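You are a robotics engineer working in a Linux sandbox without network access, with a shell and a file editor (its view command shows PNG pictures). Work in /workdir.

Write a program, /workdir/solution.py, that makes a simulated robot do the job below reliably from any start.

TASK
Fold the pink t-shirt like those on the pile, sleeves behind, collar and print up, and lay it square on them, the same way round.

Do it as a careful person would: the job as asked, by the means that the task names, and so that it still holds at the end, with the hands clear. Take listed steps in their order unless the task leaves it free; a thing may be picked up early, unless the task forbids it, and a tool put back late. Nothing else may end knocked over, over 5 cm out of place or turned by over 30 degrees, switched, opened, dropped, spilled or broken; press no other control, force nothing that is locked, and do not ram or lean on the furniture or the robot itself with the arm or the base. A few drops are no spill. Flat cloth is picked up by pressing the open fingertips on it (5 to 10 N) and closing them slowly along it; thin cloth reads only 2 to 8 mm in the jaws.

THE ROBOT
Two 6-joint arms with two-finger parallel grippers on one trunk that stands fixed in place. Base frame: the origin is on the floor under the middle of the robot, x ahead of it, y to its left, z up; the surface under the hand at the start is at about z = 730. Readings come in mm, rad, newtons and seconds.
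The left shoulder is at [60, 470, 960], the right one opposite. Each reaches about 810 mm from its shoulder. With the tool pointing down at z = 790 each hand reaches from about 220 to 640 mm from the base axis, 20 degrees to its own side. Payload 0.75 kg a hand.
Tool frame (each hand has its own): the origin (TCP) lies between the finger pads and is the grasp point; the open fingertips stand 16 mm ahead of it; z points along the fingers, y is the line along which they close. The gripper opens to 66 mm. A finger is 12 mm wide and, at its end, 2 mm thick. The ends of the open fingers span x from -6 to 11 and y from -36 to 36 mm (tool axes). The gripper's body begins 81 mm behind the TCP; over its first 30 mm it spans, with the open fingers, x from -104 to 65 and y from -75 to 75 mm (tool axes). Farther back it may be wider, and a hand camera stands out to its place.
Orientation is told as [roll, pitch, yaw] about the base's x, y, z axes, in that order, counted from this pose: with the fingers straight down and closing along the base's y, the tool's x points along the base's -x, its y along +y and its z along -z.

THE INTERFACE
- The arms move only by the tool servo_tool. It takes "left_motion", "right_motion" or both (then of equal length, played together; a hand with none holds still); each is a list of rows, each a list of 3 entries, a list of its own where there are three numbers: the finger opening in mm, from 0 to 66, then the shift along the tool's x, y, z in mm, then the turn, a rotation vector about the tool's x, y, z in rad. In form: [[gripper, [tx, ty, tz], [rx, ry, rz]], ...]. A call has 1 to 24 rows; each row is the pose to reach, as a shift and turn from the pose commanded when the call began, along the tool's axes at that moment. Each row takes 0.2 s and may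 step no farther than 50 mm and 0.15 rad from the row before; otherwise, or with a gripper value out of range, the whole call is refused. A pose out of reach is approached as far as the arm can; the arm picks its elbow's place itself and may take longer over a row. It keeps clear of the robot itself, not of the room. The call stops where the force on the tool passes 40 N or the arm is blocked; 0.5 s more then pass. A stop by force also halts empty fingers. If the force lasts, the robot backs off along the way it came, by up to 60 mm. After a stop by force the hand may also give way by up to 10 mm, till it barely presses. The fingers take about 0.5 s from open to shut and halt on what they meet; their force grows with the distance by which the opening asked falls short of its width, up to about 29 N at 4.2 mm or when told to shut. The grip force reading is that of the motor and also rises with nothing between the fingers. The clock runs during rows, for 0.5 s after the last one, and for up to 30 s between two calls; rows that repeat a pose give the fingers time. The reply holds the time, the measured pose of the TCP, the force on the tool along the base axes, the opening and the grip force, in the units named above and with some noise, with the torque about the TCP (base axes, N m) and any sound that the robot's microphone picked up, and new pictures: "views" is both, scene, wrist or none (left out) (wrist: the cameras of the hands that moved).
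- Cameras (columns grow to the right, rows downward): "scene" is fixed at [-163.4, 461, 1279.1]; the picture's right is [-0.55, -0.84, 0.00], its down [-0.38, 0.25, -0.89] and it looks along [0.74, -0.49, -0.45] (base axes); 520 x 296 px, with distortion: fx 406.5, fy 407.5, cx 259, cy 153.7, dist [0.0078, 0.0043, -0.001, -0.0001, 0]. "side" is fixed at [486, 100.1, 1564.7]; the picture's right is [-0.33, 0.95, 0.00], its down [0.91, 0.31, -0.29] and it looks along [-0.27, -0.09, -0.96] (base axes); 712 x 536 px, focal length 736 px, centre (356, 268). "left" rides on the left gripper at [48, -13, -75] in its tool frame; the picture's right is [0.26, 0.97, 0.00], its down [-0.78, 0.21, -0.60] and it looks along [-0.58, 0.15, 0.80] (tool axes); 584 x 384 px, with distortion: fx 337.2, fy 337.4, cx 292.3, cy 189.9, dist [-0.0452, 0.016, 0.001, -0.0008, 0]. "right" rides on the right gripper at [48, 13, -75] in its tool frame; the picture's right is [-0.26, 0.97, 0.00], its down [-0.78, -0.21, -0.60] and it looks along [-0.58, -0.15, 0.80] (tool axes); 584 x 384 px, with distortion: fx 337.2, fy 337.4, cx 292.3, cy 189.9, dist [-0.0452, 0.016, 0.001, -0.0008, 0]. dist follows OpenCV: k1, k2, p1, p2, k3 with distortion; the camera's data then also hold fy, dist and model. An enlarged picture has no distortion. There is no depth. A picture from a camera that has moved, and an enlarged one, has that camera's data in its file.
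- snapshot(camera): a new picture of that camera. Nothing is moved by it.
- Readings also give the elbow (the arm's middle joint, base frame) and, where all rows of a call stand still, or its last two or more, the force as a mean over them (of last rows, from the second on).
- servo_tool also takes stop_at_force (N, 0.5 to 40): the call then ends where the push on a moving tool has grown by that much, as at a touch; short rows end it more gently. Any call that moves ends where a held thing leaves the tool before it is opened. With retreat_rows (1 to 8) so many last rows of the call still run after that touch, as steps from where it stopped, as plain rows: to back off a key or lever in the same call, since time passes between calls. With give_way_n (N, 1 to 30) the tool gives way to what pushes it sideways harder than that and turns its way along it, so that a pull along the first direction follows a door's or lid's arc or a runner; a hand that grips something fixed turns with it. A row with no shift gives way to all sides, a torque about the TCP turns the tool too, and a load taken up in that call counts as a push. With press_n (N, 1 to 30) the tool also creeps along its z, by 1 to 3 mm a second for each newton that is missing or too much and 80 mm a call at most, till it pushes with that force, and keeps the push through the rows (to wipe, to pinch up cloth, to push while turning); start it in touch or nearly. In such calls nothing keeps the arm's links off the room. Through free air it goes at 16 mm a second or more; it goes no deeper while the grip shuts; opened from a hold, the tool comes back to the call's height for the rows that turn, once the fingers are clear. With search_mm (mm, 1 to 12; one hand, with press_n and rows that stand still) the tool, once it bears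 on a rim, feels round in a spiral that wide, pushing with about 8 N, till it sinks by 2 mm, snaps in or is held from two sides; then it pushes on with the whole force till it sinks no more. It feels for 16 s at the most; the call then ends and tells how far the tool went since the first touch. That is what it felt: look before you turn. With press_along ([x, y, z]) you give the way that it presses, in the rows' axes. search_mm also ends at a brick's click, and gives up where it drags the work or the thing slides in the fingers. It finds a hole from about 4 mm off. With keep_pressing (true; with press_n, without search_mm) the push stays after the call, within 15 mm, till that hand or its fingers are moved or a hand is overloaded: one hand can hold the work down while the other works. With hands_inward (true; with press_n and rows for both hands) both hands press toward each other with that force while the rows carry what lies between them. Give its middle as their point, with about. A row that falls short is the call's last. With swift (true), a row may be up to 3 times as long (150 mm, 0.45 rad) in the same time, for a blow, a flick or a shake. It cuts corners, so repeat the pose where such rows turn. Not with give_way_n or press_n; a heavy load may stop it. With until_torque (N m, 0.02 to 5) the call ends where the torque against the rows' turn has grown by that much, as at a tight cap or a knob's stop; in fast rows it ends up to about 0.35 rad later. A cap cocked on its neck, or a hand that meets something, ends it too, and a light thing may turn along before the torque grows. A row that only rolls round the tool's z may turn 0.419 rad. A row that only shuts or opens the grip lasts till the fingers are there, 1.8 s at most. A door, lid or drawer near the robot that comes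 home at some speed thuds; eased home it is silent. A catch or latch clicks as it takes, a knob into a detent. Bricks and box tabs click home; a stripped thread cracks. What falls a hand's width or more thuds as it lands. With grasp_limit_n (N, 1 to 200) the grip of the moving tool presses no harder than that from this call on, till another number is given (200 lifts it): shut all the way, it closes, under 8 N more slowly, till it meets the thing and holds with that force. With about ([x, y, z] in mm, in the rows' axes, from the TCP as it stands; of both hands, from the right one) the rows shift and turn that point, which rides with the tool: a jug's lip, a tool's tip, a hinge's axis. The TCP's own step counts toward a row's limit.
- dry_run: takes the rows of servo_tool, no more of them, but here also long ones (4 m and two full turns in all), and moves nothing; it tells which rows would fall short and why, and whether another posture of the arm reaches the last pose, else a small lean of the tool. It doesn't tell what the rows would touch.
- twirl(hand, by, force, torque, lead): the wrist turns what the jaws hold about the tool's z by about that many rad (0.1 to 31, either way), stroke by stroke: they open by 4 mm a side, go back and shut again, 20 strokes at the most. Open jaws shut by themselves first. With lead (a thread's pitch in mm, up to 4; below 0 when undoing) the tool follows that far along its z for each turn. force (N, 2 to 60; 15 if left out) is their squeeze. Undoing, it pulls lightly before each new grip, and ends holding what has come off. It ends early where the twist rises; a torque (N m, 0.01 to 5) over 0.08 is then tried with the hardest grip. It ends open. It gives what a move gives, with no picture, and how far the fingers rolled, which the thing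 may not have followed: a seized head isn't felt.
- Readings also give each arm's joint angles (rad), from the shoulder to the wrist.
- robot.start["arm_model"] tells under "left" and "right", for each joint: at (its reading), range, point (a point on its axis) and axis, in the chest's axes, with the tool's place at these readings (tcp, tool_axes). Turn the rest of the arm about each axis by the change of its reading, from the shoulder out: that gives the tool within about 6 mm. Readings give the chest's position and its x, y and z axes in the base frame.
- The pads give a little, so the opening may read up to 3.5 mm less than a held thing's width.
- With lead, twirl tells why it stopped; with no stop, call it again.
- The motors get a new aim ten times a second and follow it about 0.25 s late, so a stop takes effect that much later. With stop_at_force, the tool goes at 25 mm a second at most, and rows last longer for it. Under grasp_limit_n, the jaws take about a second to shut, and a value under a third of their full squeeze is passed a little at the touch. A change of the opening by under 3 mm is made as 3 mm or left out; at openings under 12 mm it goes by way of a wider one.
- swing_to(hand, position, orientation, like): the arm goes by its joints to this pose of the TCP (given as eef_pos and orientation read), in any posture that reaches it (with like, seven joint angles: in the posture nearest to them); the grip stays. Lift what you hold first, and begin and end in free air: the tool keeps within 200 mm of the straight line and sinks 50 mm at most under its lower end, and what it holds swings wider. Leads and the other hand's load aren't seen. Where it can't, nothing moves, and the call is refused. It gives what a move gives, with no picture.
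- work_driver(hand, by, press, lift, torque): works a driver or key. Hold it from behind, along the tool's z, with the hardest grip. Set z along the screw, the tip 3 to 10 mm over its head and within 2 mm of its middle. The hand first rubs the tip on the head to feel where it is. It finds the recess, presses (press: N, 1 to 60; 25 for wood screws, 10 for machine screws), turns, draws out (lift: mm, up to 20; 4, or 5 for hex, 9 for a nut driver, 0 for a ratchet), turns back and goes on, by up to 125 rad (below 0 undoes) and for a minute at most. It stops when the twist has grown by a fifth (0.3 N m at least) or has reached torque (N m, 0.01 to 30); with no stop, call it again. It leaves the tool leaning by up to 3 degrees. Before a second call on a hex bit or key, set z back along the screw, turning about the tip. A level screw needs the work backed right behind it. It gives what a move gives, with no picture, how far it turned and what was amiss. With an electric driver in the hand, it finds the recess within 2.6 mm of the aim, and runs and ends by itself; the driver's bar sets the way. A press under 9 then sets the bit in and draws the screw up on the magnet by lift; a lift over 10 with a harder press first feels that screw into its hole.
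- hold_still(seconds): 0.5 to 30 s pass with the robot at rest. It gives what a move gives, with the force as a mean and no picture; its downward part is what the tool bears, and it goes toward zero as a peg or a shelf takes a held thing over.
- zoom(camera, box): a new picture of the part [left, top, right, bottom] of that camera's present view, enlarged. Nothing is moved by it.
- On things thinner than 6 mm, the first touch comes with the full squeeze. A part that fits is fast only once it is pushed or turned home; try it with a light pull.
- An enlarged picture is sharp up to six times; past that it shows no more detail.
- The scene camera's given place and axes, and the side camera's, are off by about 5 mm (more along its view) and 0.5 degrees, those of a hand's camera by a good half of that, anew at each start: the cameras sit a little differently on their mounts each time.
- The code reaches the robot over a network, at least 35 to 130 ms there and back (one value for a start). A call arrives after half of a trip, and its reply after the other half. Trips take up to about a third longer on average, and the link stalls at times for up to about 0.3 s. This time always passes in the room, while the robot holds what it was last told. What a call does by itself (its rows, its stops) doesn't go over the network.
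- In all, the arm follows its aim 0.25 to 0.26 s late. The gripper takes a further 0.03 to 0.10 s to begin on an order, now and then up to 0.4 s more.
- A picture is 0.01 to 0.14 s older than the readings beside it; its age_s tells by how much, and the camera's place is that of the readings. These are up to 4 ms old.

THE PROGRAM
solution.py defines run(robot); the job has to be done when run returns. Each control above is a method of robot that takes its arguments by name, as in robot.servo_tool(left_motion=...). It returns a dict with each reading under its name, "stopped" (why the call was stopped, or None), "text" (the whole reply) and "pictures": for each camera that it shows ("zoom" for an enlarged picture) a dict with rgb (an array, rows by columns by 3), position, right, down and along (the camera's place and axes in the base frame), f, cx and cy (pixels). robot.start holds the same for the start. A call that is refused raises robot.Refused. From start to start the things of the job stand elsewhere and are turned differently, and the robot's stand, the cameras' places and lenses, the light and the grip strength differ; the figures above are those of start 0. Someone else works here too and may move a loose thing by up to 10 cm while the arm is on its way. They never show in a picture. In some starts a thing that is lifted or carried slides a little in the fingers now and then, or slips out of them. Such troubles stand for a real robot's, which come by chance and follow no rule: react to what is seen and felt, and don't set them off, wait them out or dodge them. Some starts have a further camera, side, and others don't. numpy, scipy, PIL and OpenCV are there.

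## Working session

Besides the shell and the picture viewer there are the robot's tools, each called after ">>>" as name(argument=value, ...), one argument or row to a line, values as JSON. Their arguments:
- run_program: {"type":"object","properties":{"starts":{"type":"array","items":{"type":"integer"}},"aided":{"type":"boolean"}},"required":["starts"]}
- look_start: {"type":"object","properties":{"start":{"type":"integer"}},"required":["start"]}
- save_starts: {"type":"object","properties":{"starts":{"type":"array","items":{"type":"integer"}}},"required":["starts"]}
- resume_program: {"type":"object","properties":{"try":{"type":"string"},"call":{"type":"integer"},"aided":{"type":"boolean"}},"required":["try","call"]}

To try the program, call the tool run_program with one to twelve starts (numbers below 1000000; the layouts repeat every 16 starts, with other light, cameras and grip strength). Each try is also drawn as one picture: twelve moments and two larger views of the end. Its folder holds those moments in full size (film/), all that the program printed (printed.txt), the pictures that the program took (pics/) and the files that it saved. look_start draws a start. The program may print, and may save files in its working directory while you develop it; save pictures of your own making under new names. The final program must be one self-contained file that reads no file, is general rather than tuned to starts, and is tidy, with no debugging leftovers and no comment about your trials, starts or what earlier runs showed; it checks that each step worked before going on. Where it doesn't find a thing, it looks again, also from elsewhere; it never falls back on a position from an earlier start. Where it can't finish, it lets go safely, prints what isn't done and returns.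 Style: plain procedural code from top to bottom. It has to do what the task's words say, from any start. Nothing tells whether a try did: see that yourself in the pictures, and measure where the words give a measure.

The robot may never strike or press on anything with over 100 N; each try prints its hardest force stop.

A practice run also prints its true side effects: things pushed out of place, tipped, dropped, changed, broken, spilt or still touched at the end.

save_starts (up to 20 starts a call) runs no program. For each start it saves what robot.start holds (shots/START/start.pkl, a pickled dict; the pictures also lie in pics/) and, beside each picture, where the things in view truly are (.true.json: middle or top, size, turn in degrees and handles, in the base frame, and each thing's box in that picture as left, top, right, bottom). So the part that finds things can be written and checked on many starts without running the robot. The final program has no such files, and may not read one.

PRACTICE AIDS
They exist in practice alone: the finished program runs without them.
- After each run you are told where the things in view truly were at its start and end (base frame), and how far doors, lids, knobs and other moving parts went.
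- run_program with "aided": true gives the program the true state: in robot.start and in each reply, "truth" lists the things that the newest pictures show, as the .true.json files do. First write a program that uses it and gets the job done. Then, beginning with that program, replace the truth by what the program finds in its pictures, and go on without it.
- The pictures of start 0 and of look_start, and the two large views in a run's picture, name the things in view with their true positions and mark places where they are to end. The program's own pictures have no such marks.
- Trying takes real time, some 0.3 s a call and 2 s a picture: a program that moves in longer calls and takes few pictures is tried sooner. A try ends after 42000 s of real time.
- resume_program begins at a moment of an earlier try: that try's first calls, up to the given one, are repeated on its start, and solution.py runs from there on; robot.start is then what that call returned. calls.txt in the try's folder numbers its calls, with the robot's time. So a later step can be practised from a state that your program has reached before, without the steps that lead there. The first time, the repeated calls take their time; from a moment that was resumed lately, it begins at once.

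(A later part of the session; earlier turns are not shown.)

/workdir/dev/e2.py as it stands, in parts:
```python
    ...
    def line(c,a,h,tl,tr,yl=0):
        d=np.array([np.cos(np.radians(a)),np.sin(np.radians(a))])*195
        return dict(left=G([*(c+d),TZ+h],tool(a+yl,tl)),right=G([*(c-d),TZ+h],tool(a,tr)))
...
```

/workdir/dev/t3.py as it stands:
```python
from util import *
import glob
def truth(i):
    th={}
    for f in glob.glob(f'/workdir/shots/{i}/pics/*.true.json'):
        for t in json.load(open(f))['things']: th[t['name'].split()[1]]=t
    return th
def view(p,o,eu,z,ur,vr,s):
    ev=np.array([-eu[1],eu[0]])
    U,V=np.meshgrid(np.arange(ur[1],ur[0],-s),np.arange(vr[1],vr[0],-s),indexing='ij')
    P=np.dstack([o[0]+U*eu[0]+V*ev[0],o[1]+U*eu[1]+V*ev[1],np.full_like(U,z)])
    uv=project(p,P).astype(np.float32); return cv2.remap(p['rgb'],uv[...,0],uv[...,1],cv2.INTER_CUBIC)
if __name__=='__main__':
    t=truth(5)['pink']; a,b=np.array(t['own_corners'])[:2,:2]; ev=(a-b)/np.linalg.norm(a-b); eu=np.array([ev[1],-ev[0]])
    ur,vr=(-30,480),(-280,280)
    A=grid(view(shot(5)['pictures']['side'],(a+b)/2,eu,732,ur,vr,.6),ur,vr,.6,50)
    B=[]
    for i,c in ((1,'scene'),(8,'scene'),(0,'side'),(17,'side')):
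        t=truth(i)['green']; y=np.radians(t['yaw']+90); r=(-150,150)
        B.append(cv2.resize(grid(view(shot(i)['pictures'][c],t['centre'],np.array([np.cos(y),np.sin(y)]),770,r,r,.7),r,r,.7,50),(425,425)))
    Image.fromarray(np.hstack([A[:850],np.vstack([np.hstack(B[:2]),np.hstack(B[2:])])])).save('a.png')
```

View /workdir/dev/a.png

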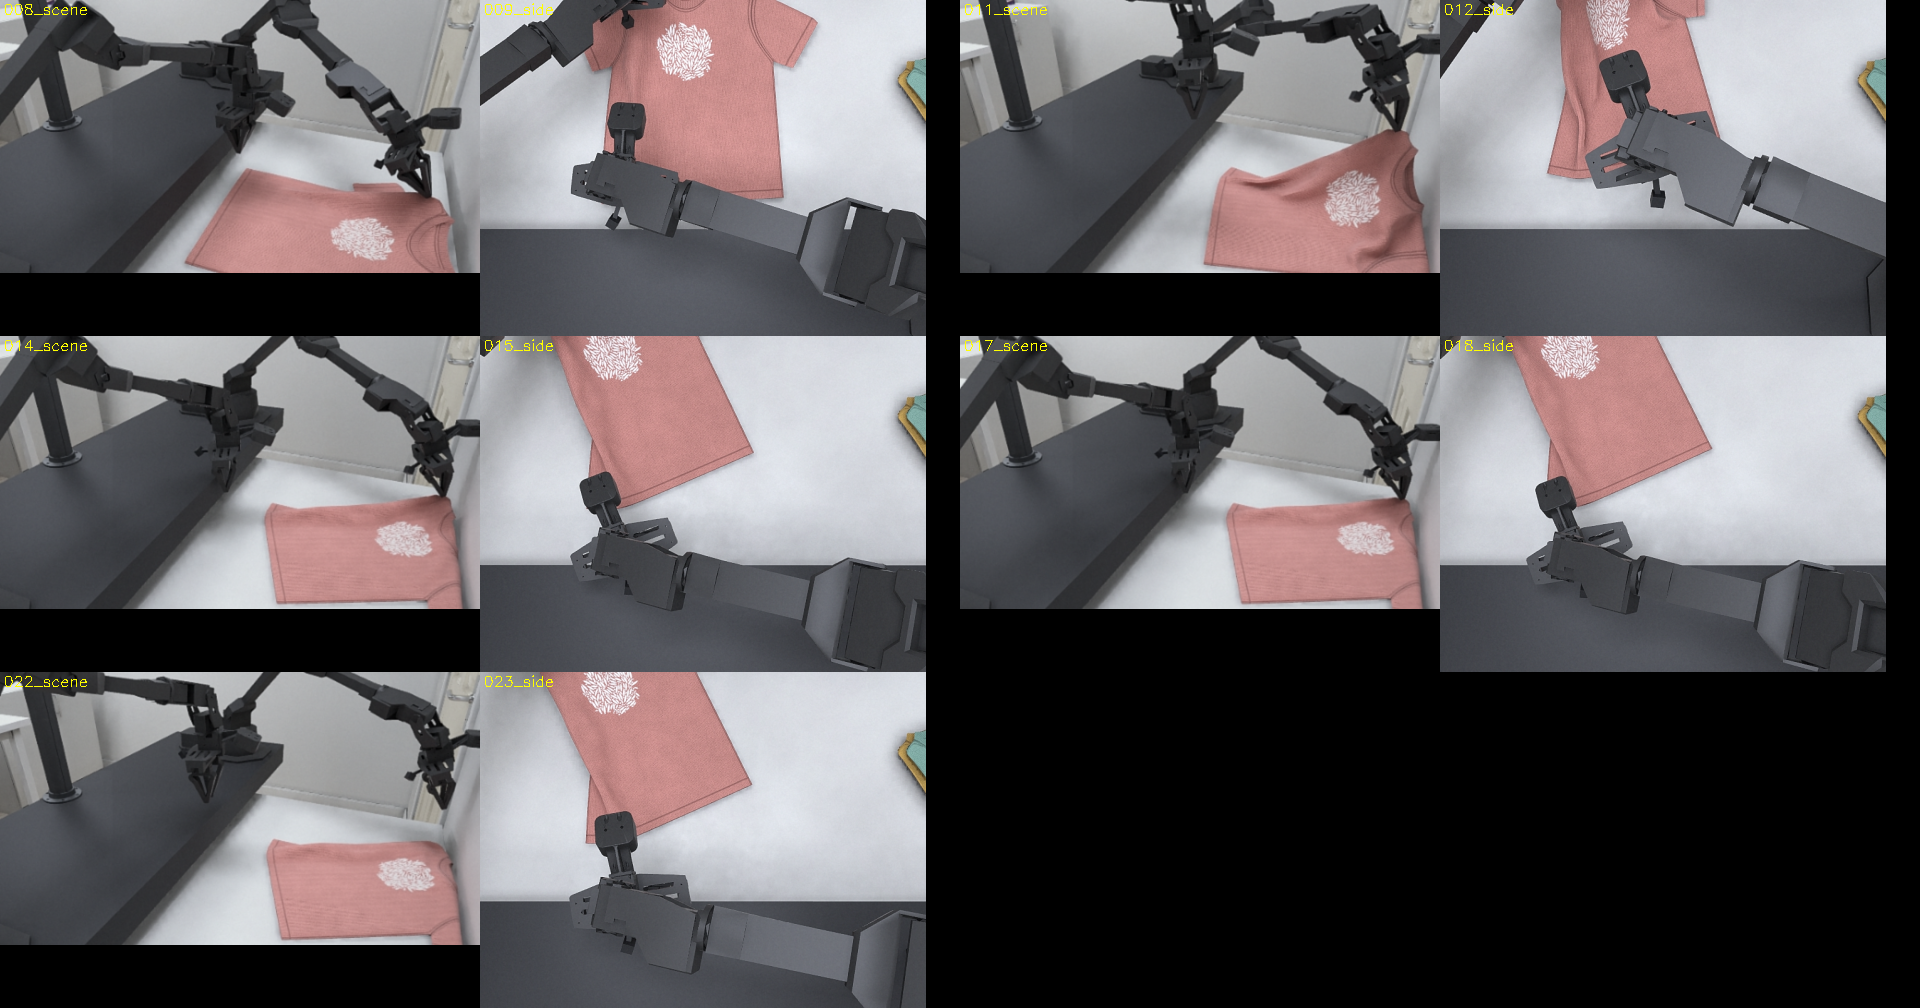

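```bash
cd /workdir/dev; sed -i "s/(0,'side'),(17/(3,'side'),(17/" t3.py; python3 t3.py
```

```text
(no output)
```

View /workdir/dev/a.png

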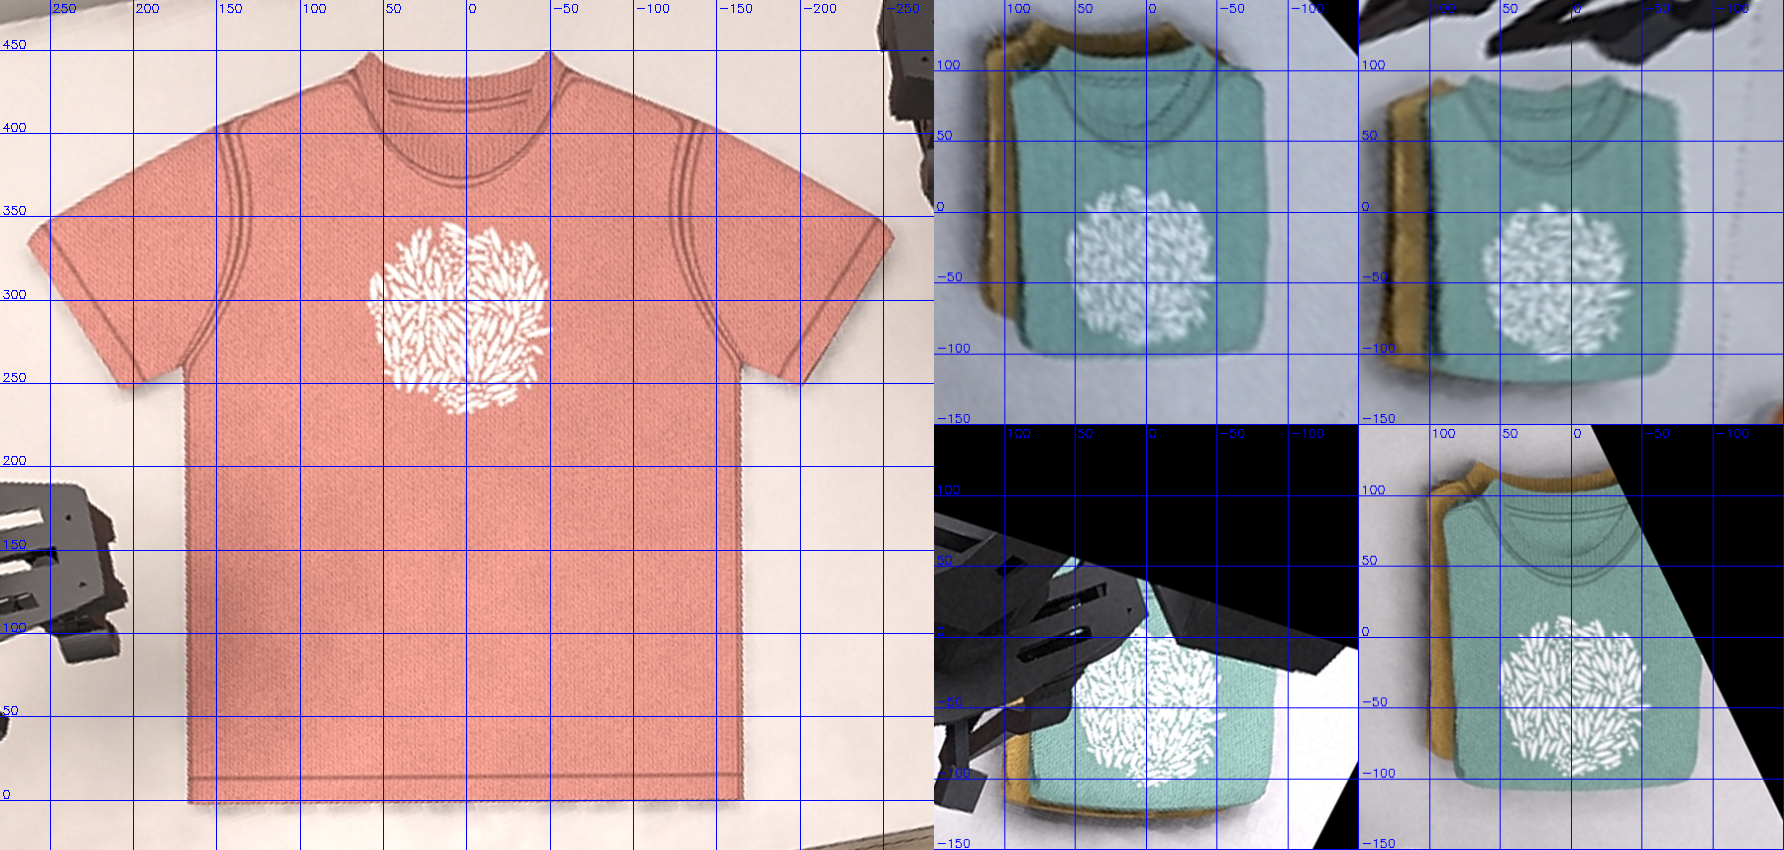

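```bash
cd /workdir/dev; cat > jit.py <<'E'
"""Tiny Python-subset -> x86-64 AVX2 compiler. Reals are 4-lane doubles (scalars are broadcast)."""
import ast, inspect, struct, mmap, ctypes, textwrap, numpy as np
IR=[0,1,2,6,7,8,9,10,11]  # rax rcx rdx rsi rdi r8-r11
class C:
    def __init__(s,fn):
        s.b=bytearray(); s.var={}; s.top=0; s.lab={}; s.fix=[]; s.nl=0; s.loops=[]
        f=ast.parse(textwrap.dedent(inspect.getsource(fn))).body[0]
        s.args=[(a.arg,a.annotation.value) for a in f.args.args]
        s.e(0x55,0x48,0x89,0xe5,0x48,0x81,0xec); s.i32(16384); s.e(0x48,0x83,0xe4,0xe0)
        for k,(n,t) in enumerate(s.args):
            s.new(n,t)
            if t=='f': s.vex(0x19,0,0,('m',7,None,0,8*k),mm=2); s.vex(0x11,0,0,s.slot(n))
            else: s.op(0x8b,0,('m',7,None,0,8*k)); s.op(0x89,0,s.slot(n))
        s.end=s.L(); s.block(f.body); s.put(s.end); s.e(0xc5,0xf8,0x77,0xc9,0xc3)
        for p,l in s.fix: s.b[p:p+4]=struct.pack('<i',s.lab[l]-p-4)
        assert s.top<16000
        s.m=mmap.mmap(-1,len(s.b)+64,prot=7); s.m.write(bytes(s.b))
        s.f=ctypes.CFUNCTYPE(ctypes.c_int64,ctypes.c_void_p)(ctypes.addressof(ctypes.c_char.from_buffer(s.m)))
    def __call__(s,*a):
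        buf=np.zeros(len(a),np.int64); assert len(a)==len(s.args)
        for k,((n,t),v) in enumerate(zip(s.args,a)):
            if t=='f': buf.view(np.float64)[k]=v
            elif t=='i': buf[k]=v
            else:
                assert v.flags.c_contiguous and v.dtype==(np.int64 if t=='I' else np.float64),n
                buf[k]=v.ctypes.data
        return s.f(buf.ctypes.data)
    def e(s,*b): s.b+=bytes(b)
    def i32(s,v): s.b+=struct.pack('<i',v)
    def new(s,n,t): s.var[n]=(t,s.top); s.top+=32
    def slot(s,n): return ('m',4,None,0,s.var[n][1])
    def L(s): s.nl+=1; return s.nl
    def put(s,l): s.lab[l]=len(s.b)
    def j(s,cc,l):
        s.e(0xe9) if cc is None else s.e(0x0f,0x80+cc)
        s.fix.append((len(s.b),l)); s.i32(0)
    def xb(s,rm): return (0,rm>>3) if isinstance(rm,int) else ((rm[2] or 0)>>3,rm[1]>>3)
    def modrm(s,r,rm):
        if isinstance(rm,int): s.e(0xc0|(r&7)<<3|rm&7)
        else: s.e(0x84|(r&7)<<3,rm[3]<<6|((4 if rm[2] is None else rm[2])&7)<<3|rm[1]&7); s.i32(rm[4])
    def op(s,o,r,rm):
        x,b=s.xb(rm); s.e(0x48|(r>>3)<<2|x<<1|b); s.e(*(o if isinstance(o,tuple) else (o,))); s.modrm(r,rm)
    def vex(s,o,r,v,rm,mm=1,pp=1,l=1,w=0,imm=None):
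        x,b=s.xb(rm); s.e(0xc4,(1-(r>>3))<<7|(1-x)<<6|(1-b)<<5|mm,w<<7|(15-v)<<3|l<<2|pp,o); s.modrm(r,rm)
        if imm is not None: s.e(imm)
    def ty(s,n):
        if isinstance(n,ast.Constant): return 'i' if isinstance(n.value,int) else 'f'
        if isinstance(n,ast.Name): return s.var[n.id][0]
        if isinstance(n,ast.Subscript): return 'i' if s.var[n.value.id][0]=='I' else 'f'
        if isinstance(n,ast.UnaryOp): return s.ty(n.operand)
        if isinstance(n,ast.BinOp): return 'i' if s.ty(n.left)==s.ty(n.right)=='i' and not isinstance(n.op,ast.Div) else 'f'
        if isinstance(n,ast.Call): return 'i' if n.func.id=='int' else 'f'
    def addr(s,n,i,f):
        t=s.var[n.value.id][0]; s.iexp(n.slice,i,f)
        if t=='V': s.op(0xc1,4,IR[i]); s.e(2)
        s.op(0x8b,IR[i+1],s.slot(n.value.id)); return t,('m',IR[i+1],IR[i],3,0)
    def iexp(s,n,i,f):
        r=IR[i]; assert s.ty(n)=='i',ast.dump(n)
        if isinstance(n,ast.Constant): s.op(0xc7,0,r); s.i32(n.value)
        elif isinstance(n,ast.Name): s.op(0x8b,r,s.slot(n.id))
        elif isinstance(n,ast.Subscript): s.op(0x8b,r,s.addr(n,i,f)[1])
        elif isinstance(n,ast.UnaryOp): s.iexp(n.operand,i,f); s.op(0xf7,3,r)
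        elif isinstance(n,ast.Call): s.fexp(n.args[0],i,f); s.vex(0x2c,r,0,f,pp=3,l=0,w=1)
        else:
            s.iexp(n.left,i,f); s.iexp(n.right,i+1,f)
            s.op({ast.Add:3,ast.Sub:0x2b,ast.Mult:(0x0f,0xaf),ast.BitAnd:0x23}[type(n.op)],r,IR[i+1])
    def const(s,v,i,f):
        r=IR[i]; s.e(0x48|r>>3,0xb8|r&7); s.b+=struct.pack('<d',v); s.vex(0x6e,f,0,r,l=0,w=1); s.vex(0x19,f,0,f,mm=2)
    def perm(s,d,a,imm): s.vex(1,d,0,a,mm=3,w=1,imm=imm)
    def fexp(s,n,i,f):
        assert f<13
        if isinstance(n,ast.Constant): s.const(float(n.value),i,f)
        elif s.ty(n)=='i': s.iexp(n,i,f); s.vex(0x57,f,f,f); s.vex(0x2a,f,f,IR[i],pp=3,l=0,w=1); s.vex(0x19,f,0,f,mm=2)
        elif isinstance(n,ast.Name): s.vex(0x10,f,0,s.slot(n.id))
        elif isinstance(n,ast.Subscript):
            t,m=s.addr(n,i,f); s.vex(0x10,f,0,m) if t=='V' else s.vex(0x19,f,0,m,mm=2)
        elif isinstance(n,ast.UnaryOp): s.fexp(n.operand,i,f); s.vex(0x57,f+1,f+1,f+1); s.vex(0x5c,f,f+1,f)
        elif isinstance(n,ast.BinOp):
            s.fexp(n.left,i,f); s.fexp(n.right,i,f+1)
            s.vex({ast.Add:0x58,ast.Sub:0x5c,ast.Mult:0x59,ast.Div:0x5e}[type(n.op)],f,f,f+1)
        else:
            k=n.func.id
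            for q,a in enumerate(n.args): s.fexp(a,i,f+q)
            if k=='sqrt': s.vex(0x51,f,0,f)
            elif k in('min','max'): s.vex(0x5d if k=='min' else 0x5f,f,f,f+1)
            elif k=='abs': s.vex(0x57,f+1,f+1,f+1); s.vex(0x5c,f+1,f+1,f); s.vex(0x5f,f,f,f+1)
            elif k in('cx','cy','cz'): s.perm(f,f,{'cx':0,'cy':0x55,'cz':0xaa}[k])
            elif k=='dot':
                s.vex(0x59,f,f,f+1); s.perm(f+1,f,0x55); s.perm(f+2,f,0xaa); s.perm(f,f,0); s.vex(0x58,f,f,f+1); s.vex(0x58,f,f,f+2)
            elif k=='cross':
                s.perm(f+2,f+1,0xc9); s.vex(0x59,f+2,f+2,f); s.perm(f,f,0xc9); s.vex(0x59,f,f,f+1); s.vex(0x5c,f,f+2,f); s.perm(f,f,0xc9)
            else: assert k=='float',k
    def cond(s,n,l,want):
        if isinstance(n,ast.BoolOp):
            if isinstance(n.op,ast.Or)==want:
                for v in n.values: s.cond(v,l,want)
            else:
                k=s.L()
                for v in n.values[:-1]: s.cond(v,k,not want)
                s.cond(n.values[-1],l,want); s.put(k)
            return
        a,b,o=n.left,n.comparators[0],type(n.ops[0])
        if s.ty(a)==s.ty(b)=='i':
            s.iexp(a,0,0); s.iexp(b,1,0); s.op(0x3b,0,1); cc={ast.Lt:12,ast.GtE:13,ast.LtE:14,ast.Gt:15,ast.Eq:4,ast.NotEq:5}[o]
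        else:
            s.fexp(a,0,0); s.fexp(b,0,1); s.vex(0x2e,0,0,1,l=0); cc={ast.Lt:2,ast.GtE:3,ast.LtE:6,ast.Gt:7,ast.Eq:4,ast.NotEq:5}[o]
        s.j(cc if want else cc^1,l)
    def assign(s,t,v):
        if isinstance(t,ast.Name):
            if t.id not in s.var: s.new(t.id,s.ty(v))
            if s.var[t.id][0]=='i': s.iexp(v,0,0); s.op(0x89,0,s.slot(t.id))
            else: s.fexp(v,0,0); s.vex(0x11,0,0,s.slot(t.id))
        elif s.ty(t)=='i': s.iexp(v,0,0); s.op(0x89,0,s.addr(t,1,0)[1])
        else:
            s.fexp(v,0,0); k,m=s.addr(t,0,1); s.vex(0x11,0,0,m) if k=='V' else s.vex(0x11,0,0,m,pp=3,l=0)
    def block(s,B):
        for n in B:
            if isinstance(n,ast.Assign): s.assign(n.targets[0],n.value)
            elif isinstance(n,ast.AugAssign): s.assign(n.target,ast.BinOp(n.target,n.op,n.value))
            elif isinstance(n,ast.If):
                a,b=s.L(),s.L(); s.cond(n.test,a,False); s.block(n.body)
                if n.orelse: s.j(None,b)
                s.put(a); s.block(n.orelse); s.put(b)
            elif isinstance(n,ast.For):
                r=n.iter.args; lo,hi=(ast.Constant(0),r[0]) if len(r)==1 else r
                a,c,b=s.L(),s.L(),s.L(); e=ast.Name(f'_e{a}'); s.assign(e,hi); s.assign(n.target,lo)
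                s.put(a); s.cond(ast.Compare(n.target,[ast.Lt()],[e]),b,False); s.loops.append((c,b)); s.block(n.body); s.loops.pop()
                s.put(c); s.assign(n.target,ast.BinOp(n.target,ast.Add(),ast.Constant(1))); s.j(None,a); s.put(b)
            elif isinstance(n,ast.Continue): s.j(None,s.loops[-1][0])
            elif isinstance(n,ast.Break): s.j(None,s.loops[-1][1])
            elif isinstance(n,ast.Return): s.iexp(n.value,0,0); s.j(None,s.end)
            elif not isinstance(n,ast.Expr): raise Exception(ast.dump(n))
jit=C
E
cat > cloth.py <<'E'
import numpy as np, cv2, copy
from scipy.spatial import Delaunay, cKDTree
from scipy.spatial.transform import Rotation as Rot
from PIL import Image
from jit import jit
HALF=[(0,166.5),(262,167),(249,204),(340,258),(409,141),(438,68),(449,55),(437,28),(434,0)]
OUT=np.array(HALF+[(u,-v) for u,v in HALF[-2::-1]],float)
R0=np.diag([-1.,1.,-1.])
def tool(yaw=0,tilt=0,roll=0):
    return Rot.from_euler('ZYX',[yaw,-tilt,roll],degrees=True).as_matrix()@R0
def mesh(h,seed):
    rs=np.random.RandomState(seed); P=[]
    for a,b in zip(OUT,np.roll(OUT,-1,0)):
        n=max(1,round(np.linalg.norm(b-a)/h)); P+=[a+(b-a)*k/n for k in range(n)]
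    nb=len(P); con=OUT.astype(np.float32); ins=lambda p:cv2.pointPolygonTest(con,(float(p[0]),float(p[1])),True)
    for i,u in enumerate(np.arange(0,460,h*.866)):
        for v in np.arange(-20,21)*h+(i%2)*h/2:
            p=np.array([u,v])+rs.randn(2)*h*.08
            if ins(p)>h*.55: P.append(p)
    P=np.array(P); T=Delaunay(P).simplices
    a,b=P[T[:,1]]-P[T[:,0]],P[T[:,2]]-P[T[:,0]]; A=(a[:,0]*b[:,1]-a[:,1]*b[:,0])/2
    k=np.array([ins(P[t].mean(0))>.5 for t in T])&(abs(A)>1); T,A=T[k],A[k]; T[A<0]=T[A<0][:,::-1]
    return P,T.astype(np.int64),abs(A)
@jit
def substeps(ns:'i',dt:'f',n:'i',X:'V',Xp:'V',Vv:'V',W:'F',K:'V',ne:'i',E:'I',EL:'F',EA:'F',nh:'i',H:'I',HK:'F',HD:'F',nc:'i',CC:'I',CS:'F',ng:'i',GI:'I',GB:'F',G0:'V',G1:'V',nq:'i',Q0:'V',Q1:'V',QR:'F',damp:'f',th:'f',mu:'f',muc:'f',mup:'f'):
    ez=K[0]; pc=K[1]; pu=K[2]; pv=K[3]; ph=K[4]; tb=K[5]
    for s in range(ns):
        fr=(s+1.0)/ns
        for i in range(n):
            Xp[i]=X[i]; X[i]+=(Vv[i]*(1.0-damp*dt)-ez*(9810.0*dt))*dt
        for h in range(nh):
            a=H[4*h]; b=H[4*h+1]; c=H[4*h+2]; d=H[4*h+3]
            ka=HK[4*h]; kb=HK[4*h+1]; kc=HK[4*h+2]; kd=HK[4*h+3]
            q=(X[a]*ka+X[b]*kb+X[c]*kc+X[d]*kd)*HD[h]
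            X[a]-=q*(ka*W[a]); X[b]-=q*(kb*W[b]); X[c]-=q*(kc*W[c]); X[d]-=q*(kd*W[d])
        for e in range(ne):
            a=E[2*e]; b=E[2*e+1]; q=X[a]-X[b]; l=sqrt(dot(q,q))+1e-9
            q=q*((l-EL[e])*EA[e]/l); X[a]-=q*W[a]; X[b]+=q*W[b]
        for k in range(nc):
            p=CC[4*k]; a=CC[4*k+1]; b=CC[4*k+2]; c=CC[4*k+3]
            xa=X[a]; e1=X[b]-xa; e2=X[c]-xa; r=X[p]-xa; N=cross(e1,e2); n2=dot(N,N)+1e-9; dn=dot(r,N)*CS[k]
            if dn>0.0 and dn*dn>th*th*n2: continue
            b1=dot(cross(r,e2),N)/n2; b2=dot(cross(e1,r),N)/n2; b0=1.0-b1-b2
            if b1<-0.08 or b2<-0.08 or b0<-0.08:
                if dn<0.0: CS[k]=-CS[k]
                continue
            l=1.0/sqrt(n2); N=N*(l*CS[k]); pen=min(th-dn*l,0.25)
            rel=X[p]-Xp[p]-(xa-Xp[a])*b0-(X[b]-Xp[b])*b1-(X[c]-Xp[c])*b2
            rel=rel-N*dot(rel,N); l=sqrt(dot(rel,rel))+1e-12
            q=(N*pen-rel*min(1.0,muc*pen/l))/(W[p]+W[a]*b0*b0+W[b]*b1*b1+W[c]*b2*b2)
            X[p]+=q*W[p]; X[a]-=q*(W[a]*b0); X[b]-=q*(W[b]*b1); X[c]-=q*(W[c]*b2)
        for k in range(nq):
            xa=Q0[k]+(Q1[k]-Q0[k])*fr; rr=QR[k]
            for i in range(n):
                r=X[i]-xa; l=dot(r,r)
                if l<rr*rr:
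                    l=sqrt(l)+1e-9; X[i]+=r*(min(rr-l,0.5)/l)
        for g in range(ng):
            a=GI[3*g]; b=GI[3*g+1]; c=GI[3*g+2]; b0=GB[3*g]; b1=GB[3*g+1]; b2=GB[3*g+2]
            q=(G0[g]+(G1[g]-G0[g])*fr-X[a]*b0-X[b]*b1-X[c]*b2)/(b0*b0+b1*b1+b2*b2)
            X[a]+=q*b0; X[b]+=q*b1; X[c]+=q*b2
        for i in range(n):
            xa=X[i]; pen=th*0.5-cz(xa); N=ez; m=mu
            if cx(xa)<cx(tb) or cx(xa)>cy(tb) or pen>6.0: pen=-1.0
            r=xa-pc; du=dot(r,pu); dv=dot(r,pv)
            if abs(du)<cx(ph)+16.0 and abs(dv)<cy(ph)+16.0 and cz(xa)<cz(ph)+16.0:
                r=pu*(du-max(min(du,cx(ph)),-cx(ph)))+pv*(dv-max(min(dv,cy(ph)),-cy(ph)))+ez*max(cz(xa)-cz(ph),0.0)
                l=sqrt(dot(r,r))+1e-9
                if 14.0-l>pen:
                    pen=14.0-l; N=r/l; m=mup
            if pen>0.0:
                rel=xa-Xp[i]; rel=rel-N*dot(rel,N); l=sqrt(dot(rel,rel))+1e-12
                xa=xa+N*pen-rel*min(1.0,m*pen/l); X[i]=xa
            Vv[i]=(xa-Xp[i])/dt
    return 0
@jit
def cands(m:'i',I:'I',J:'I',X:'V',T:'I',U:'V',CC:'I',CS:'F',rad:'f',near:'f'):
    o=0
    for k in range(m):
        p=I[k]; t=J[k]; a=T[3*t]; b=T[3*t+1]; c=T[3*t+2]
        if p==a or p==b or p==c: continue
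        r=U[p]-(U[a]+U[b]+U[c])/3.0
        if dot(r,r)<near*near: continue
        xa=X[a]; e1=X[b]-xa; e2=X[c]-xa; r=X[p]-xa; N=cross(e1,e2); n2=dot(N,N)+1e-9; dn=dot(r,N)
        if dn*dn>rad*rad*n2: continue
        b1=dot(cross(r,e2),N)/n2; b2=dot(cross(e1,r),N)/n2
        if b1<-0.4 or b2<-0.4 or b1+b2>1.4: continue
        CC[4*o]=p; CC[4*o+1]=a; CC[4*o+2]=b; CC[4*o+3]=c; CS[o]=1.0
        if dn<0.0: CS[o]=-1.0
        o+=1
    return o
@jit
def raster(nt:'i',T:'I',P:'V',A:'V',w:'i',h:'i',Z:'F',O:'V',ID:'I'):
    for t in range(nt):
        a=P[T[3*t]]; b=P[T[3*t+1]]; c=P[T[3*t+2]]; lo=min(min(a,b),c); hi=max(max(a,b),c)
        e1=b-a; e2=c-a; d=cx(e1)*cy(e2)-cy(e1)*cx(e2)
        if abs(d)<1e-6: continue
        for y in range(int(max(cy(lo),0.0)),int(min(cy(hi)+1.0,h))):
            for x in range(int(max(cx(lo),0.0)),int(min(cx(hi)+1.0,w))):
                px=x-cx(a); py=y-cy(a); b1=(px*cy(e2)-py*cx(e2))/d; b2=(cx(e1)*py-cy(e1)*px)/d
                if b1<0.0 or b2<0.0 or b1+b2>1.0: continue
                z=cz(a+e1*b1+e2*b2); k=y*w+x
                if z<Z[k]:
                    Z[k]=z; O[k]=A[T[3*t]]*(1.0-b1-b2)+A[T[3*t+1]]*b1+A[T[3*t+2]]*b2; ID[k]=t
    return 0
def v4(a):
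    a=np.atleast_2d(np.asarray(a,float)); o=np.zeros((len(a),4)); o[:,:a.shape[1]]=a; return o
class Sim:
    """z=0 is the table"""
    def __init__(s,o=(220,0),ang=0,h=14,c=16,mu=.5,muc=.5,mup=.7,th=3.,soft=1e-5,damp=4,seed=0,dt=5e-4,table=(-1e4,1e4)):
        s.__dict__.update(locals()); del s.__dict__['s']
        U,T,A=mesh(h,seed); s.U,s.T=U,T; n=s.n=len(U); M=np.zeros(n); np.add.at(M,T,A[:,None]/3); s.M=M; s.W=1/M
        ed={}
        for t,tr in enumerate(T):
            for k in range(3): ed.setdefault(tuple(sorted((tr[k],tr[(k+1)%3]))),[]).append((tr[(k+2)%3],t))
        rs=np.random.RandomState(1); keys=list(ed); rs.shuffle(keys)
        s.E=np.array(keys,np.int64); s.EL=np.linalg.norm(U[s.E[:,0]]-U[s.E[:,1]],axis=1)
        s.EA=1/(s.W[s.E].sum(1)+soft*1e-4/dt**2)
        def cot(a,b): return a@b/abs(a[0]*b[1]-a[1]*b[0])
        H,HK,HS=[],[],[]
        for a,b in keys:
            if len(ed[a,b])==2:
                (p,t0),(q,t1)=ed[a,b]; e=U[b]-U[a]
                c1,c2,c3,c4=cot(e,U[p]-U[a]),cot(e,U[q]-U[a]),cot(-e,U[p]-U[b]),cot(-e,U[q]-U[b])
                H.append((a,b,p,q)); HK.append((c3+c4,c1+c2,-c1-c3,-c2-c4)); HS.append(c**3*9810/(A[t0]+A[t1]))
        s.H=np.array(H,np.int64); s.HK=np.array(HK); s.HD=1/((s.HK**2*s.W[s.H]).sum(1)+1/(np.array(HS)*dt*dt))
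        a=np.radians(ang); s.X=v4(np.c_[U@np.array([[np.cos(a),np.sin(a)],[-np.sin(a),np.cos(a)]])+o,np.full(n,th/2)])
        s.V=np.zeros((n,4)); s.U4=v4(U); s.hand={}; s.t=0; s.pile=None; s.frames=[]
    def copy(s): f=s.frames; s.frames=[]; c=copy.deepcopy(s); s.frames=f; return c
    def targets(s):
        G=[];Q=[];QR=[]
        for h in s.hand.values():
            for side,dx,dz in h['loc']: G.append(h['p']+h['R']@[dx,side*(h['g']/2+1.5+dz),0])
            for side in(-1,1):
                for back,r in((22,7),(34,10),(50,13),(70,16)): Q.append(h['p']+h['R']@[0,side*(h['g']/2+r),-back]); QR.append(r+2.)
        return v4(G) if G else np.zeros((1,4)),v4(Q) if Q else np.zeros((1,4)),np.array(QR or[0.])
    def run(s,T,goals={}):
        k=max(1,round(T/.01)); st={h:dict(s.hand[h]) for h in goals}
        w={h:Rot.from_matrix(st[h]['R'].T@goals[h][1]).as_rotvec() for h in goals}
        K=v4([[0,0,1],[1e5,0,0],[1,0,0],[0,1,0],[1,1,1],[*s.table,0]])
        if s.pile is not None:
            a=np.radians(s.pile[2]); K[1,:2]=s.pile[:2]; K[2,:2]=np.cos(a),np.sin(a); K[3,:2]=-np.sin(a),np.cos(a); K[4,:3]=100,78,29
        GI=np.array(sum([h['tri'] for h in s.hand.values()],[]) or[[0,0,0]],np.int64); GB=np.array(sum([h['bar'] for h in s.hand.values()],[]) or[[0.,0,0]])
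        ng=sum(len(h['tri']) for h in s.hand.values()); Xp=s.X.copy(); G0,Q0,QR=s.targets()
        for i in range(k):
            f=(i+1)/k
            for h,(p,R,g) in goals.items():
                s.hand[h].update(p=st[h]['p']+(p-st[h]['p'])*f,R=st[h]['R']@Rot.from_rotvec(w[h]*f).as_matrix(),g=st[h]['g']+(g-st[h]['g'])*f)
            G1,Q1,QR=s.targets()
            m=cKDTree(s.X[:,:3]).sparse_distance_matrix(cKDTree(s.X[s.T,:3].mean(1)),s.h*1.05,output_type='ndarray')
            CC=np.empty((len(m)+1,4),np.int64); CS=np.empty(len(m)+1)
            nc=cands(len(m),np.ascontiguousarray(m['i']),np.ascontiguousarray(m['j']),s.X,s.T,s.U4,CC,CS,s.th+6,s.h*1.0)
            substeps(round(.01/s.dt),s.dt,s.n,s.X,Xp,s.V,s.W,K,len(s.E),s.E,s.EL,s.EA,len(s.H),s.H,s.HK,s.HD,nc,CC,CS,ng,GI,GB,G0,G1,len(Q1) if s.hand else 0,Q0,Q1,QR,s.damp,s.th,s.mu,s.muc,s.mup)
            G0,Q0=G1,Q1
        s.t+=T
    def under(s,xy):
        a,b,c=(s.X[s.T[:,k],:3] for k in range(3)); e1,e2,r=b-a,c-a,np.asarray(xy)[:2]-a[:,:2]
        d=e1[:,0]*e2[:,1]-e1[:,1]*e2[:,0]+1e-9; b1=(r[:,0]*e2[:,1]-r[:,1]*e2[:,0])/d; b2=(e1[:,0]*r[:,1]-e1[:,1]*r[:,0])/d
        k=np.where((b1>=0)&(b2>=0)&(b1+b2<=1))[0]; z=a[k,2]+b1[k]*e1[k,2]+b2[k]*e2[k,2]
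        return [(k[i],[1-b1[k[i]]-b2[k[i]],b1[k[i]],b2[k[i]]],z[i]) for i in np.argsort(-z)]
    def at(s,u,v):
        X=s.X; s.X=s.U4; r=s.under((u,v)); s.X=X
        if not r: return X[np.argmin(((s.U-(u,v))**2).sum(1)),:3].copy()
        return np.array(r[0][1])@X[s.T[r[0][0]],:3]
    def pinch(s,opening=24,layers=9,z=0,**hands):
        for n,(xy,R) in hands.items():
            p=np.array([xy[0],xy[1],z+4.]); h=dict(p=p,R=R,g=float(opening),loc=[],tri=[],bar=[])
            for side in(-1,1):
                for dx in(-4,4):
                    L=s.under(p+R@[dx,side*(opening/2+1.5),0])
                    for i,(t,b,zz) in enumerate(L[:layers]):
                        h['loc'].append((side,dx,(min(len(L),layers)-1-i)*s.th*.8)); h['tri'].append(list(s.T[t])); h['bar'].append(b)
            s.hand[n]=h; d=np.linalg.norm(s.X[:,:2]-p[:2],axis=1); s.X[:,2]+=1.2*np.exp(-(d/(opening*.45))**2)
        s.run(.1); s.run(.6,{n:(s.hand[n]['p']+[0,0,3],s.hand[n]['R'],0.) for n in hands})
    def move(s,speed=150,**goals):
        G={};T=.05
        for n,g in goals.items():
            h=s.hand[n]; p,R=(g if isinstance(g,tuple) else (g,h['R'])); G[n]=(np.array(p,float),R,h['g'])
            T=max(T,np.linalg.norm(G[n][0]-h['p'])/speed,Rot.from_matrix(h['R'].T@R).magnitude()/.7)
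        s.run(T,G)
    def by(s,d,speed=150): s.move(speed,**{n:h['p']+d for n,h in s.hand.items()})
    def release(s,*names):
        for n in names or list(s.hand): del s.hand[n]
        s.run(.6)
    def view(s,az=0,el=90,c=None,size=320,span=640):
        c=np.array(c if c is not None else (s.X[:,:3].min(0)+s.X[:,:3].max(0))/2); a,e=np.radians(az),np.radians(el)
        al=np.array([np.cos(a)*np.cos(e),np.sin(a)*np.cos(e),-np.sin(e)]); ri=np.array([np.sin(a),-np.cos(a),0]); dn=np.cross(al,ri)
        pr=lambda P:np.stack([(P-c)@ri*size/span+size/2,(P-c)@dn*size/span+size/2,(P-c)@al],-1)
        Z=np.full(size*size,1e9); O=np.zeros((size*size,4)); ID=np.full(size*size,-1,np.int64); P=v4(pr(s.X[:,:3]))
        raster(len(s.T),s.T,P,s.U4,size,size,Z,O,ID)
        N=np.cross(s.X[s.T[:,1],:3]-s.X[s.T[:,0],:3],s.X[s.T[:,2],:3]-s.X[s.T[:,0],:3]); N/=np.linalg.norm(N,axis=1)[:,None]+1e-9
        front=(N@al<0)[ID]; li=-al+.6*ri-.4*dn; li/=np.linalg.norm(li); sh=(.35+.7*abs(N@li))[ID]; u,v=O[:,0],O[:,1]
        col=np.where(front[:,None],[235,140,130],[130,150,235]).astype(float)
        col[front&((u-290)**2+v*v<54**2)]=250; col[front&(((u-445)/72)**2+(v/58)**2<1)]*=.75; col[abs(v)>167]*=[.85,1.15,.6]; col[u<13]*=.8
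        col[(abs(abs(v)-92)<1)|(abs(u-224)<1)]*=.75
        im=np.full((size,size,3),225,np.uint8)
        for k in np.arange(-1000,1001,100):
            for A,B in(([k,-1000,0],[k,1000,0]),([-1000,k,0],[1000,k,0])): cv2.line(im,*[tuple(int(q) for q in pr(np.array(p))[:2]) for p in(A,B)],(200,200,200),1)
        if s.pile is not None:
            a=np.radians(s.pile[2]); q=np.array([[114,92],[114,-92],[-114,-92],[-114,92]])@np.array([[np.cos(a),np.sin(a)],[-np.sin(a),np.cos(a)]])+s.pile[:2]
            for z,cl in((0,(200,170,60)),(21,(200,170,60)),(42,(110,190,160))): cv2.fillPoly(im,[pr(np.c_[q,np.full(4,z)])[:,:2].astype(np.int32)],cl)
        im=im.reshape(-1,3); im[ID>=0]=np.clip(col*sh[:,None],0,255)[ID>=0]; im=im.reshape(size,size,3)
        Zi=np.minimum(Z.reshape(size,size),1e4); im[(abs(np.diff(Zi,axis=0,prepend=Zi[:1]))+abs(np.diff(Zi,axis=1,prepend=Zi[:,:1])))>4*span/size]//=2
        for h in s.hand.values(): cv2.line(im,*[tuple(int(q) for q in pr(p)[:2]) for p in(h['p'],h['p']-60*h['R'][:,2])],(0,0,0),2)
        return im
    def shot(s,name='',views=((0,90),(40,25)),**k):
        im=np.vstack([s.view(*v,**k) for v in views]); cv2.putText(im,name,(3,14),0,.45,(0,0,0)); s.frames.append(im)
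def save(frames,cols=6,path='/workdir/dev/a.png'):
    f=list(frames); cols=min(cols,len(f))
    while len(f)%cols: f.append(f[0]*0)
    Image.fromarray(np.vstack([np.hstack(f[i:i+cols]) for i in range(0,len(f),cols)])).save(path)
E
cat > s1.py <<'E'
from cloth import *
import time
fr=[]
print('real: hem (168,-52) (241,-168) sleeves (415,-270) (459,152) neck (572,-90)')
for c,mu,soft in ((12,.5,1e-5),(18,.5,1e-5),(25,.5,1e-5),(18,.3,1e-4)):
    t=time.time(); s=Sim((214.5,-36.5),.4,c=c,mu=mu,soft=soft)
    s.pinch(36,r=((334,-129),tool())); s.move(r=[328,-134,42]); s.move(r=[324,-137,168]); s.run(.5); s.shot(f'c{c}',views=((112,30),))
    s.move(r=[327,-130,14]); s.run(.4); s.release(); s.shot(views=((0,90),)); fr+=s.frames
    print(c,mu,[np.round(s.at(*p)[:2]) for p in((0,166),(0,-166),(347,-252),(347,252),(434,0))],s.t,time.time()-t,s.n)
save(fr,4)
E
python3 s1.py
```

```text
real: hem (168,-52) (241,-168) sleeves (415,-270) (459,152) neck (572,-90)
12 0.5 [array([176., -79.]), array([ 276., -186.]), array([ 395., -293.]), array([472., 138.]), array([557., -89.])] 4.307654707824462 1.965242862701416 980
18 0.5 [array([155., -53.]), array([ 237., -150.]), array([ 409., -273.]), array([467., 135.]), array([591., -85.])] 4.307654707824462 1.6411161422729492 980
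25 0.5 [array([150., -41.]), array([ 226., -199.]), array([ 434., -290.]), array([462., 133.]), array([592., -82.])] 4.307654707824462 1.6693840026855469 980
18 0.3 [array([161., -46.]), array([ 320., -186.]), array([ 417., -309.]), array([471., 138.]), array([564., -92.])] 4.307654707824462 1.6351358890533447 980
```

View /workdir/dev/a.png

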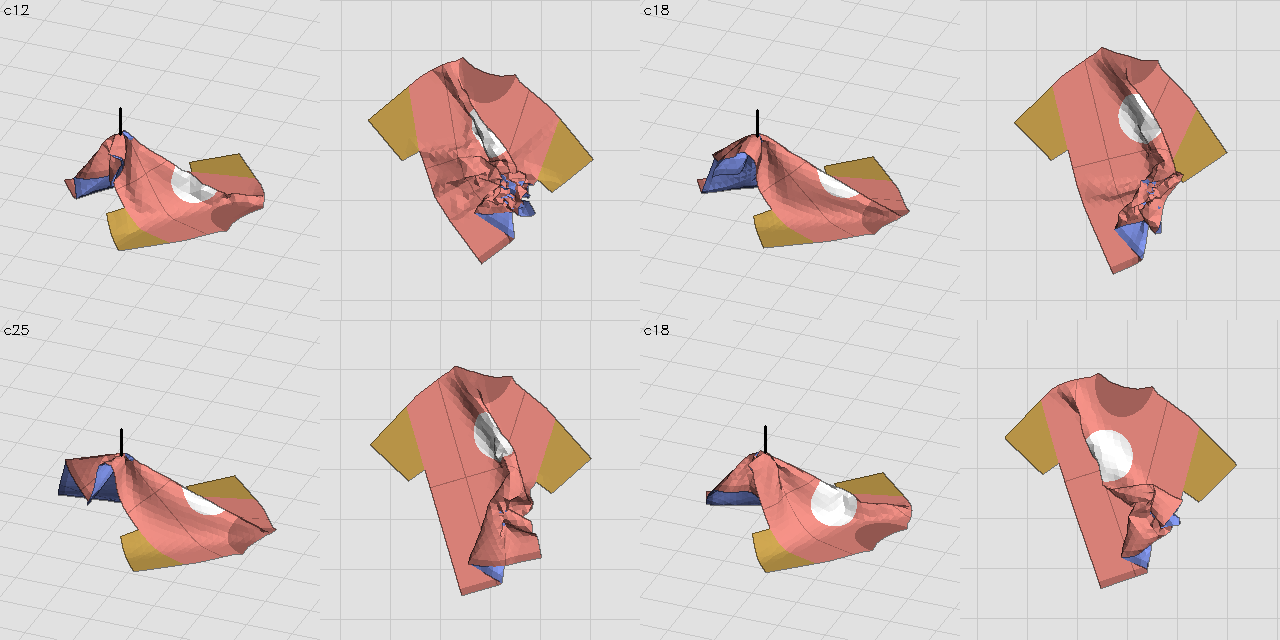

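```bash
cd /workdir/dev; cat > s2.py <<'E'
from cloth import *
fr=[]
print('real: hang (281,165) (333,-161) (699,-120,-9) (590,165,52) (656,98,103); end (285,167) (397,-143) (689,-71,-60) (617,160) (696,190,-28)')
for c,mu,soft,muc in ((13,.5,1e-5,.5),(17,.5,1e-5,.5),(17,.3,1e-5,.5),(17,.8,1e-5,.5),(17,.5,1e-3,.5),(22,.5,1e-3,.5)):
    s=Sim((214.5,-36.5),.4,c=c,mu=mu,soft=soft,muc=muc,table=(100,690))
    P=lambda:[tuple(int(x) for x in s.at(*p)) for p in((0,166),(0,-166),(347,-252),(347,252),(434,0))]
    s.pinch(24,r=((624,57),tool(-12,42))); s.move(r=[616,62,68]); s.move(r=([607,110,190],tool(13,30))); s.run(.5); a=P()
    s.move(r=[654,238,62]); s.move(r=[658,251,42]); s.release(); s.shot(views=((0,90),)); fr+=s.frames
    print(c,mu,soft,a,P())
save(fr,6)
E
python3 s2.py
```

```text
real: hang (281,165) (333,-161) (699,-120,-9) (590,165,52) (656,98,103); end (285,167) (397,-143) (689,-71,-60) (617,160) (696,190,-28)
13 0.5 1e-05 [(292, 163, 1), (333, -167, 1), (687, -80, 1), (621, 85, 36), (652, 101, 128)] [(293, 151, 1), (436, -149, 1), (459, 103, 20), (592, 145, 1), (614, 213, 32)]
17 0.5 1e-05 [(285, 162, 1), (328, -167, 1), (684, -87, 1), (622, 93, 35), (648, 101, 126)] [(270, 157, 1), (402, -148, 1), (699, -55, -57), (614, 169, 1), (700, 200, -13)]
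17 0.3 1e-05 [(295, 169, 1), (347, -158, 1), (590, -18, 59), (621, 95, 35), (647, 103, 125)] [(270, 155, 1), (413, -145, 1), (649, 61, 25), (596, 152, 1), (682, 153, 49)]
17 0.8 1e-05 [(287, 162, 1), (312, -169, 1), (666, -94, 1), (618, 112, 41), (640, 97, 125)] [(284, 157, 1), (409, -151, 1), (694, -65, 0), (590, 152, 5), (697, 194, -3)]
17 0.5 0.001 [(218, 130, 1), (254, -203, 1), (630, -169, 1), (615, 135, 24), (635, 66, 98)] [(219, 133, 1), (326, -181, 1), (681, -125, 9), (601, 130, 1), (676, 132, 1)]
22 0.5 0.001 [(214, 129, 1), (260, -204, 1), (634, -174, 1), (616, 133, 14), (641, 63, 100)] [(219, 133, 1), (333, -177, 1), (687, -121, 1), (606, 134, 1), (682, 135, 1)]
```

View /workdir/dev/a.png

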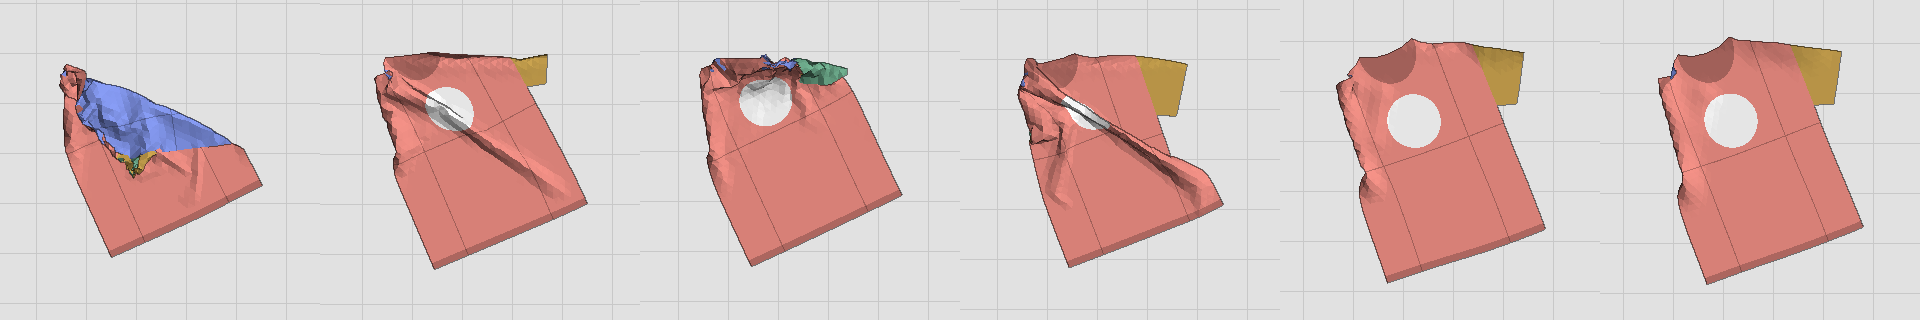

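```bash
cd /workdir/dev; cat > s3.py <<'E'
from cloth import *
import sys,pickle
def under(s,sg,h=170,inw=120,out=60,roll=0,op=24,v=92,shots=True):
    A,B=s.at(412,sg*v),s.at(20,sg*v); d=(A-B)[:2]; yaw=np.degrees(np.arctan2(d[1],d[0])); d/=np.linalg.norm(d); n=sg*np.array([-d[1],d[0],0]); z=np.array([0,0,1.])
    s.pinch(op,a=(A,tool(yaw)),b=(B,tool(yaw))); s.shot('pinch') if shots else 0
    s.by(h*z-inw*n); s.run(.4); s.shot('up') if shots else 0
    tot=(inw+out)*n-(h-5)*z
    for k in range(2):
        R=tool(yaw,0,-sg*roll)
        s.move(**{q:(hh['p']+tot/2,R) for q,hh in s.hand.items()}); s.shot() if shots else 0
    s.release(); s.shot('done') if shots else 0
if __name__=='__main__':
    fr=[]
    for kw in (dict(),dict(h=200,inw=100,out=150,op=16)):
        s=Sim(c=19,soft=3e-5)
        under(s,1,**kw); under(s,-1,shots=False,**kw); s.shot('both',views=((0,90),(0,-90))); fr+=s.frames
    save(fr,6)
E
python3 s3.py
```

```text
(no output)
```

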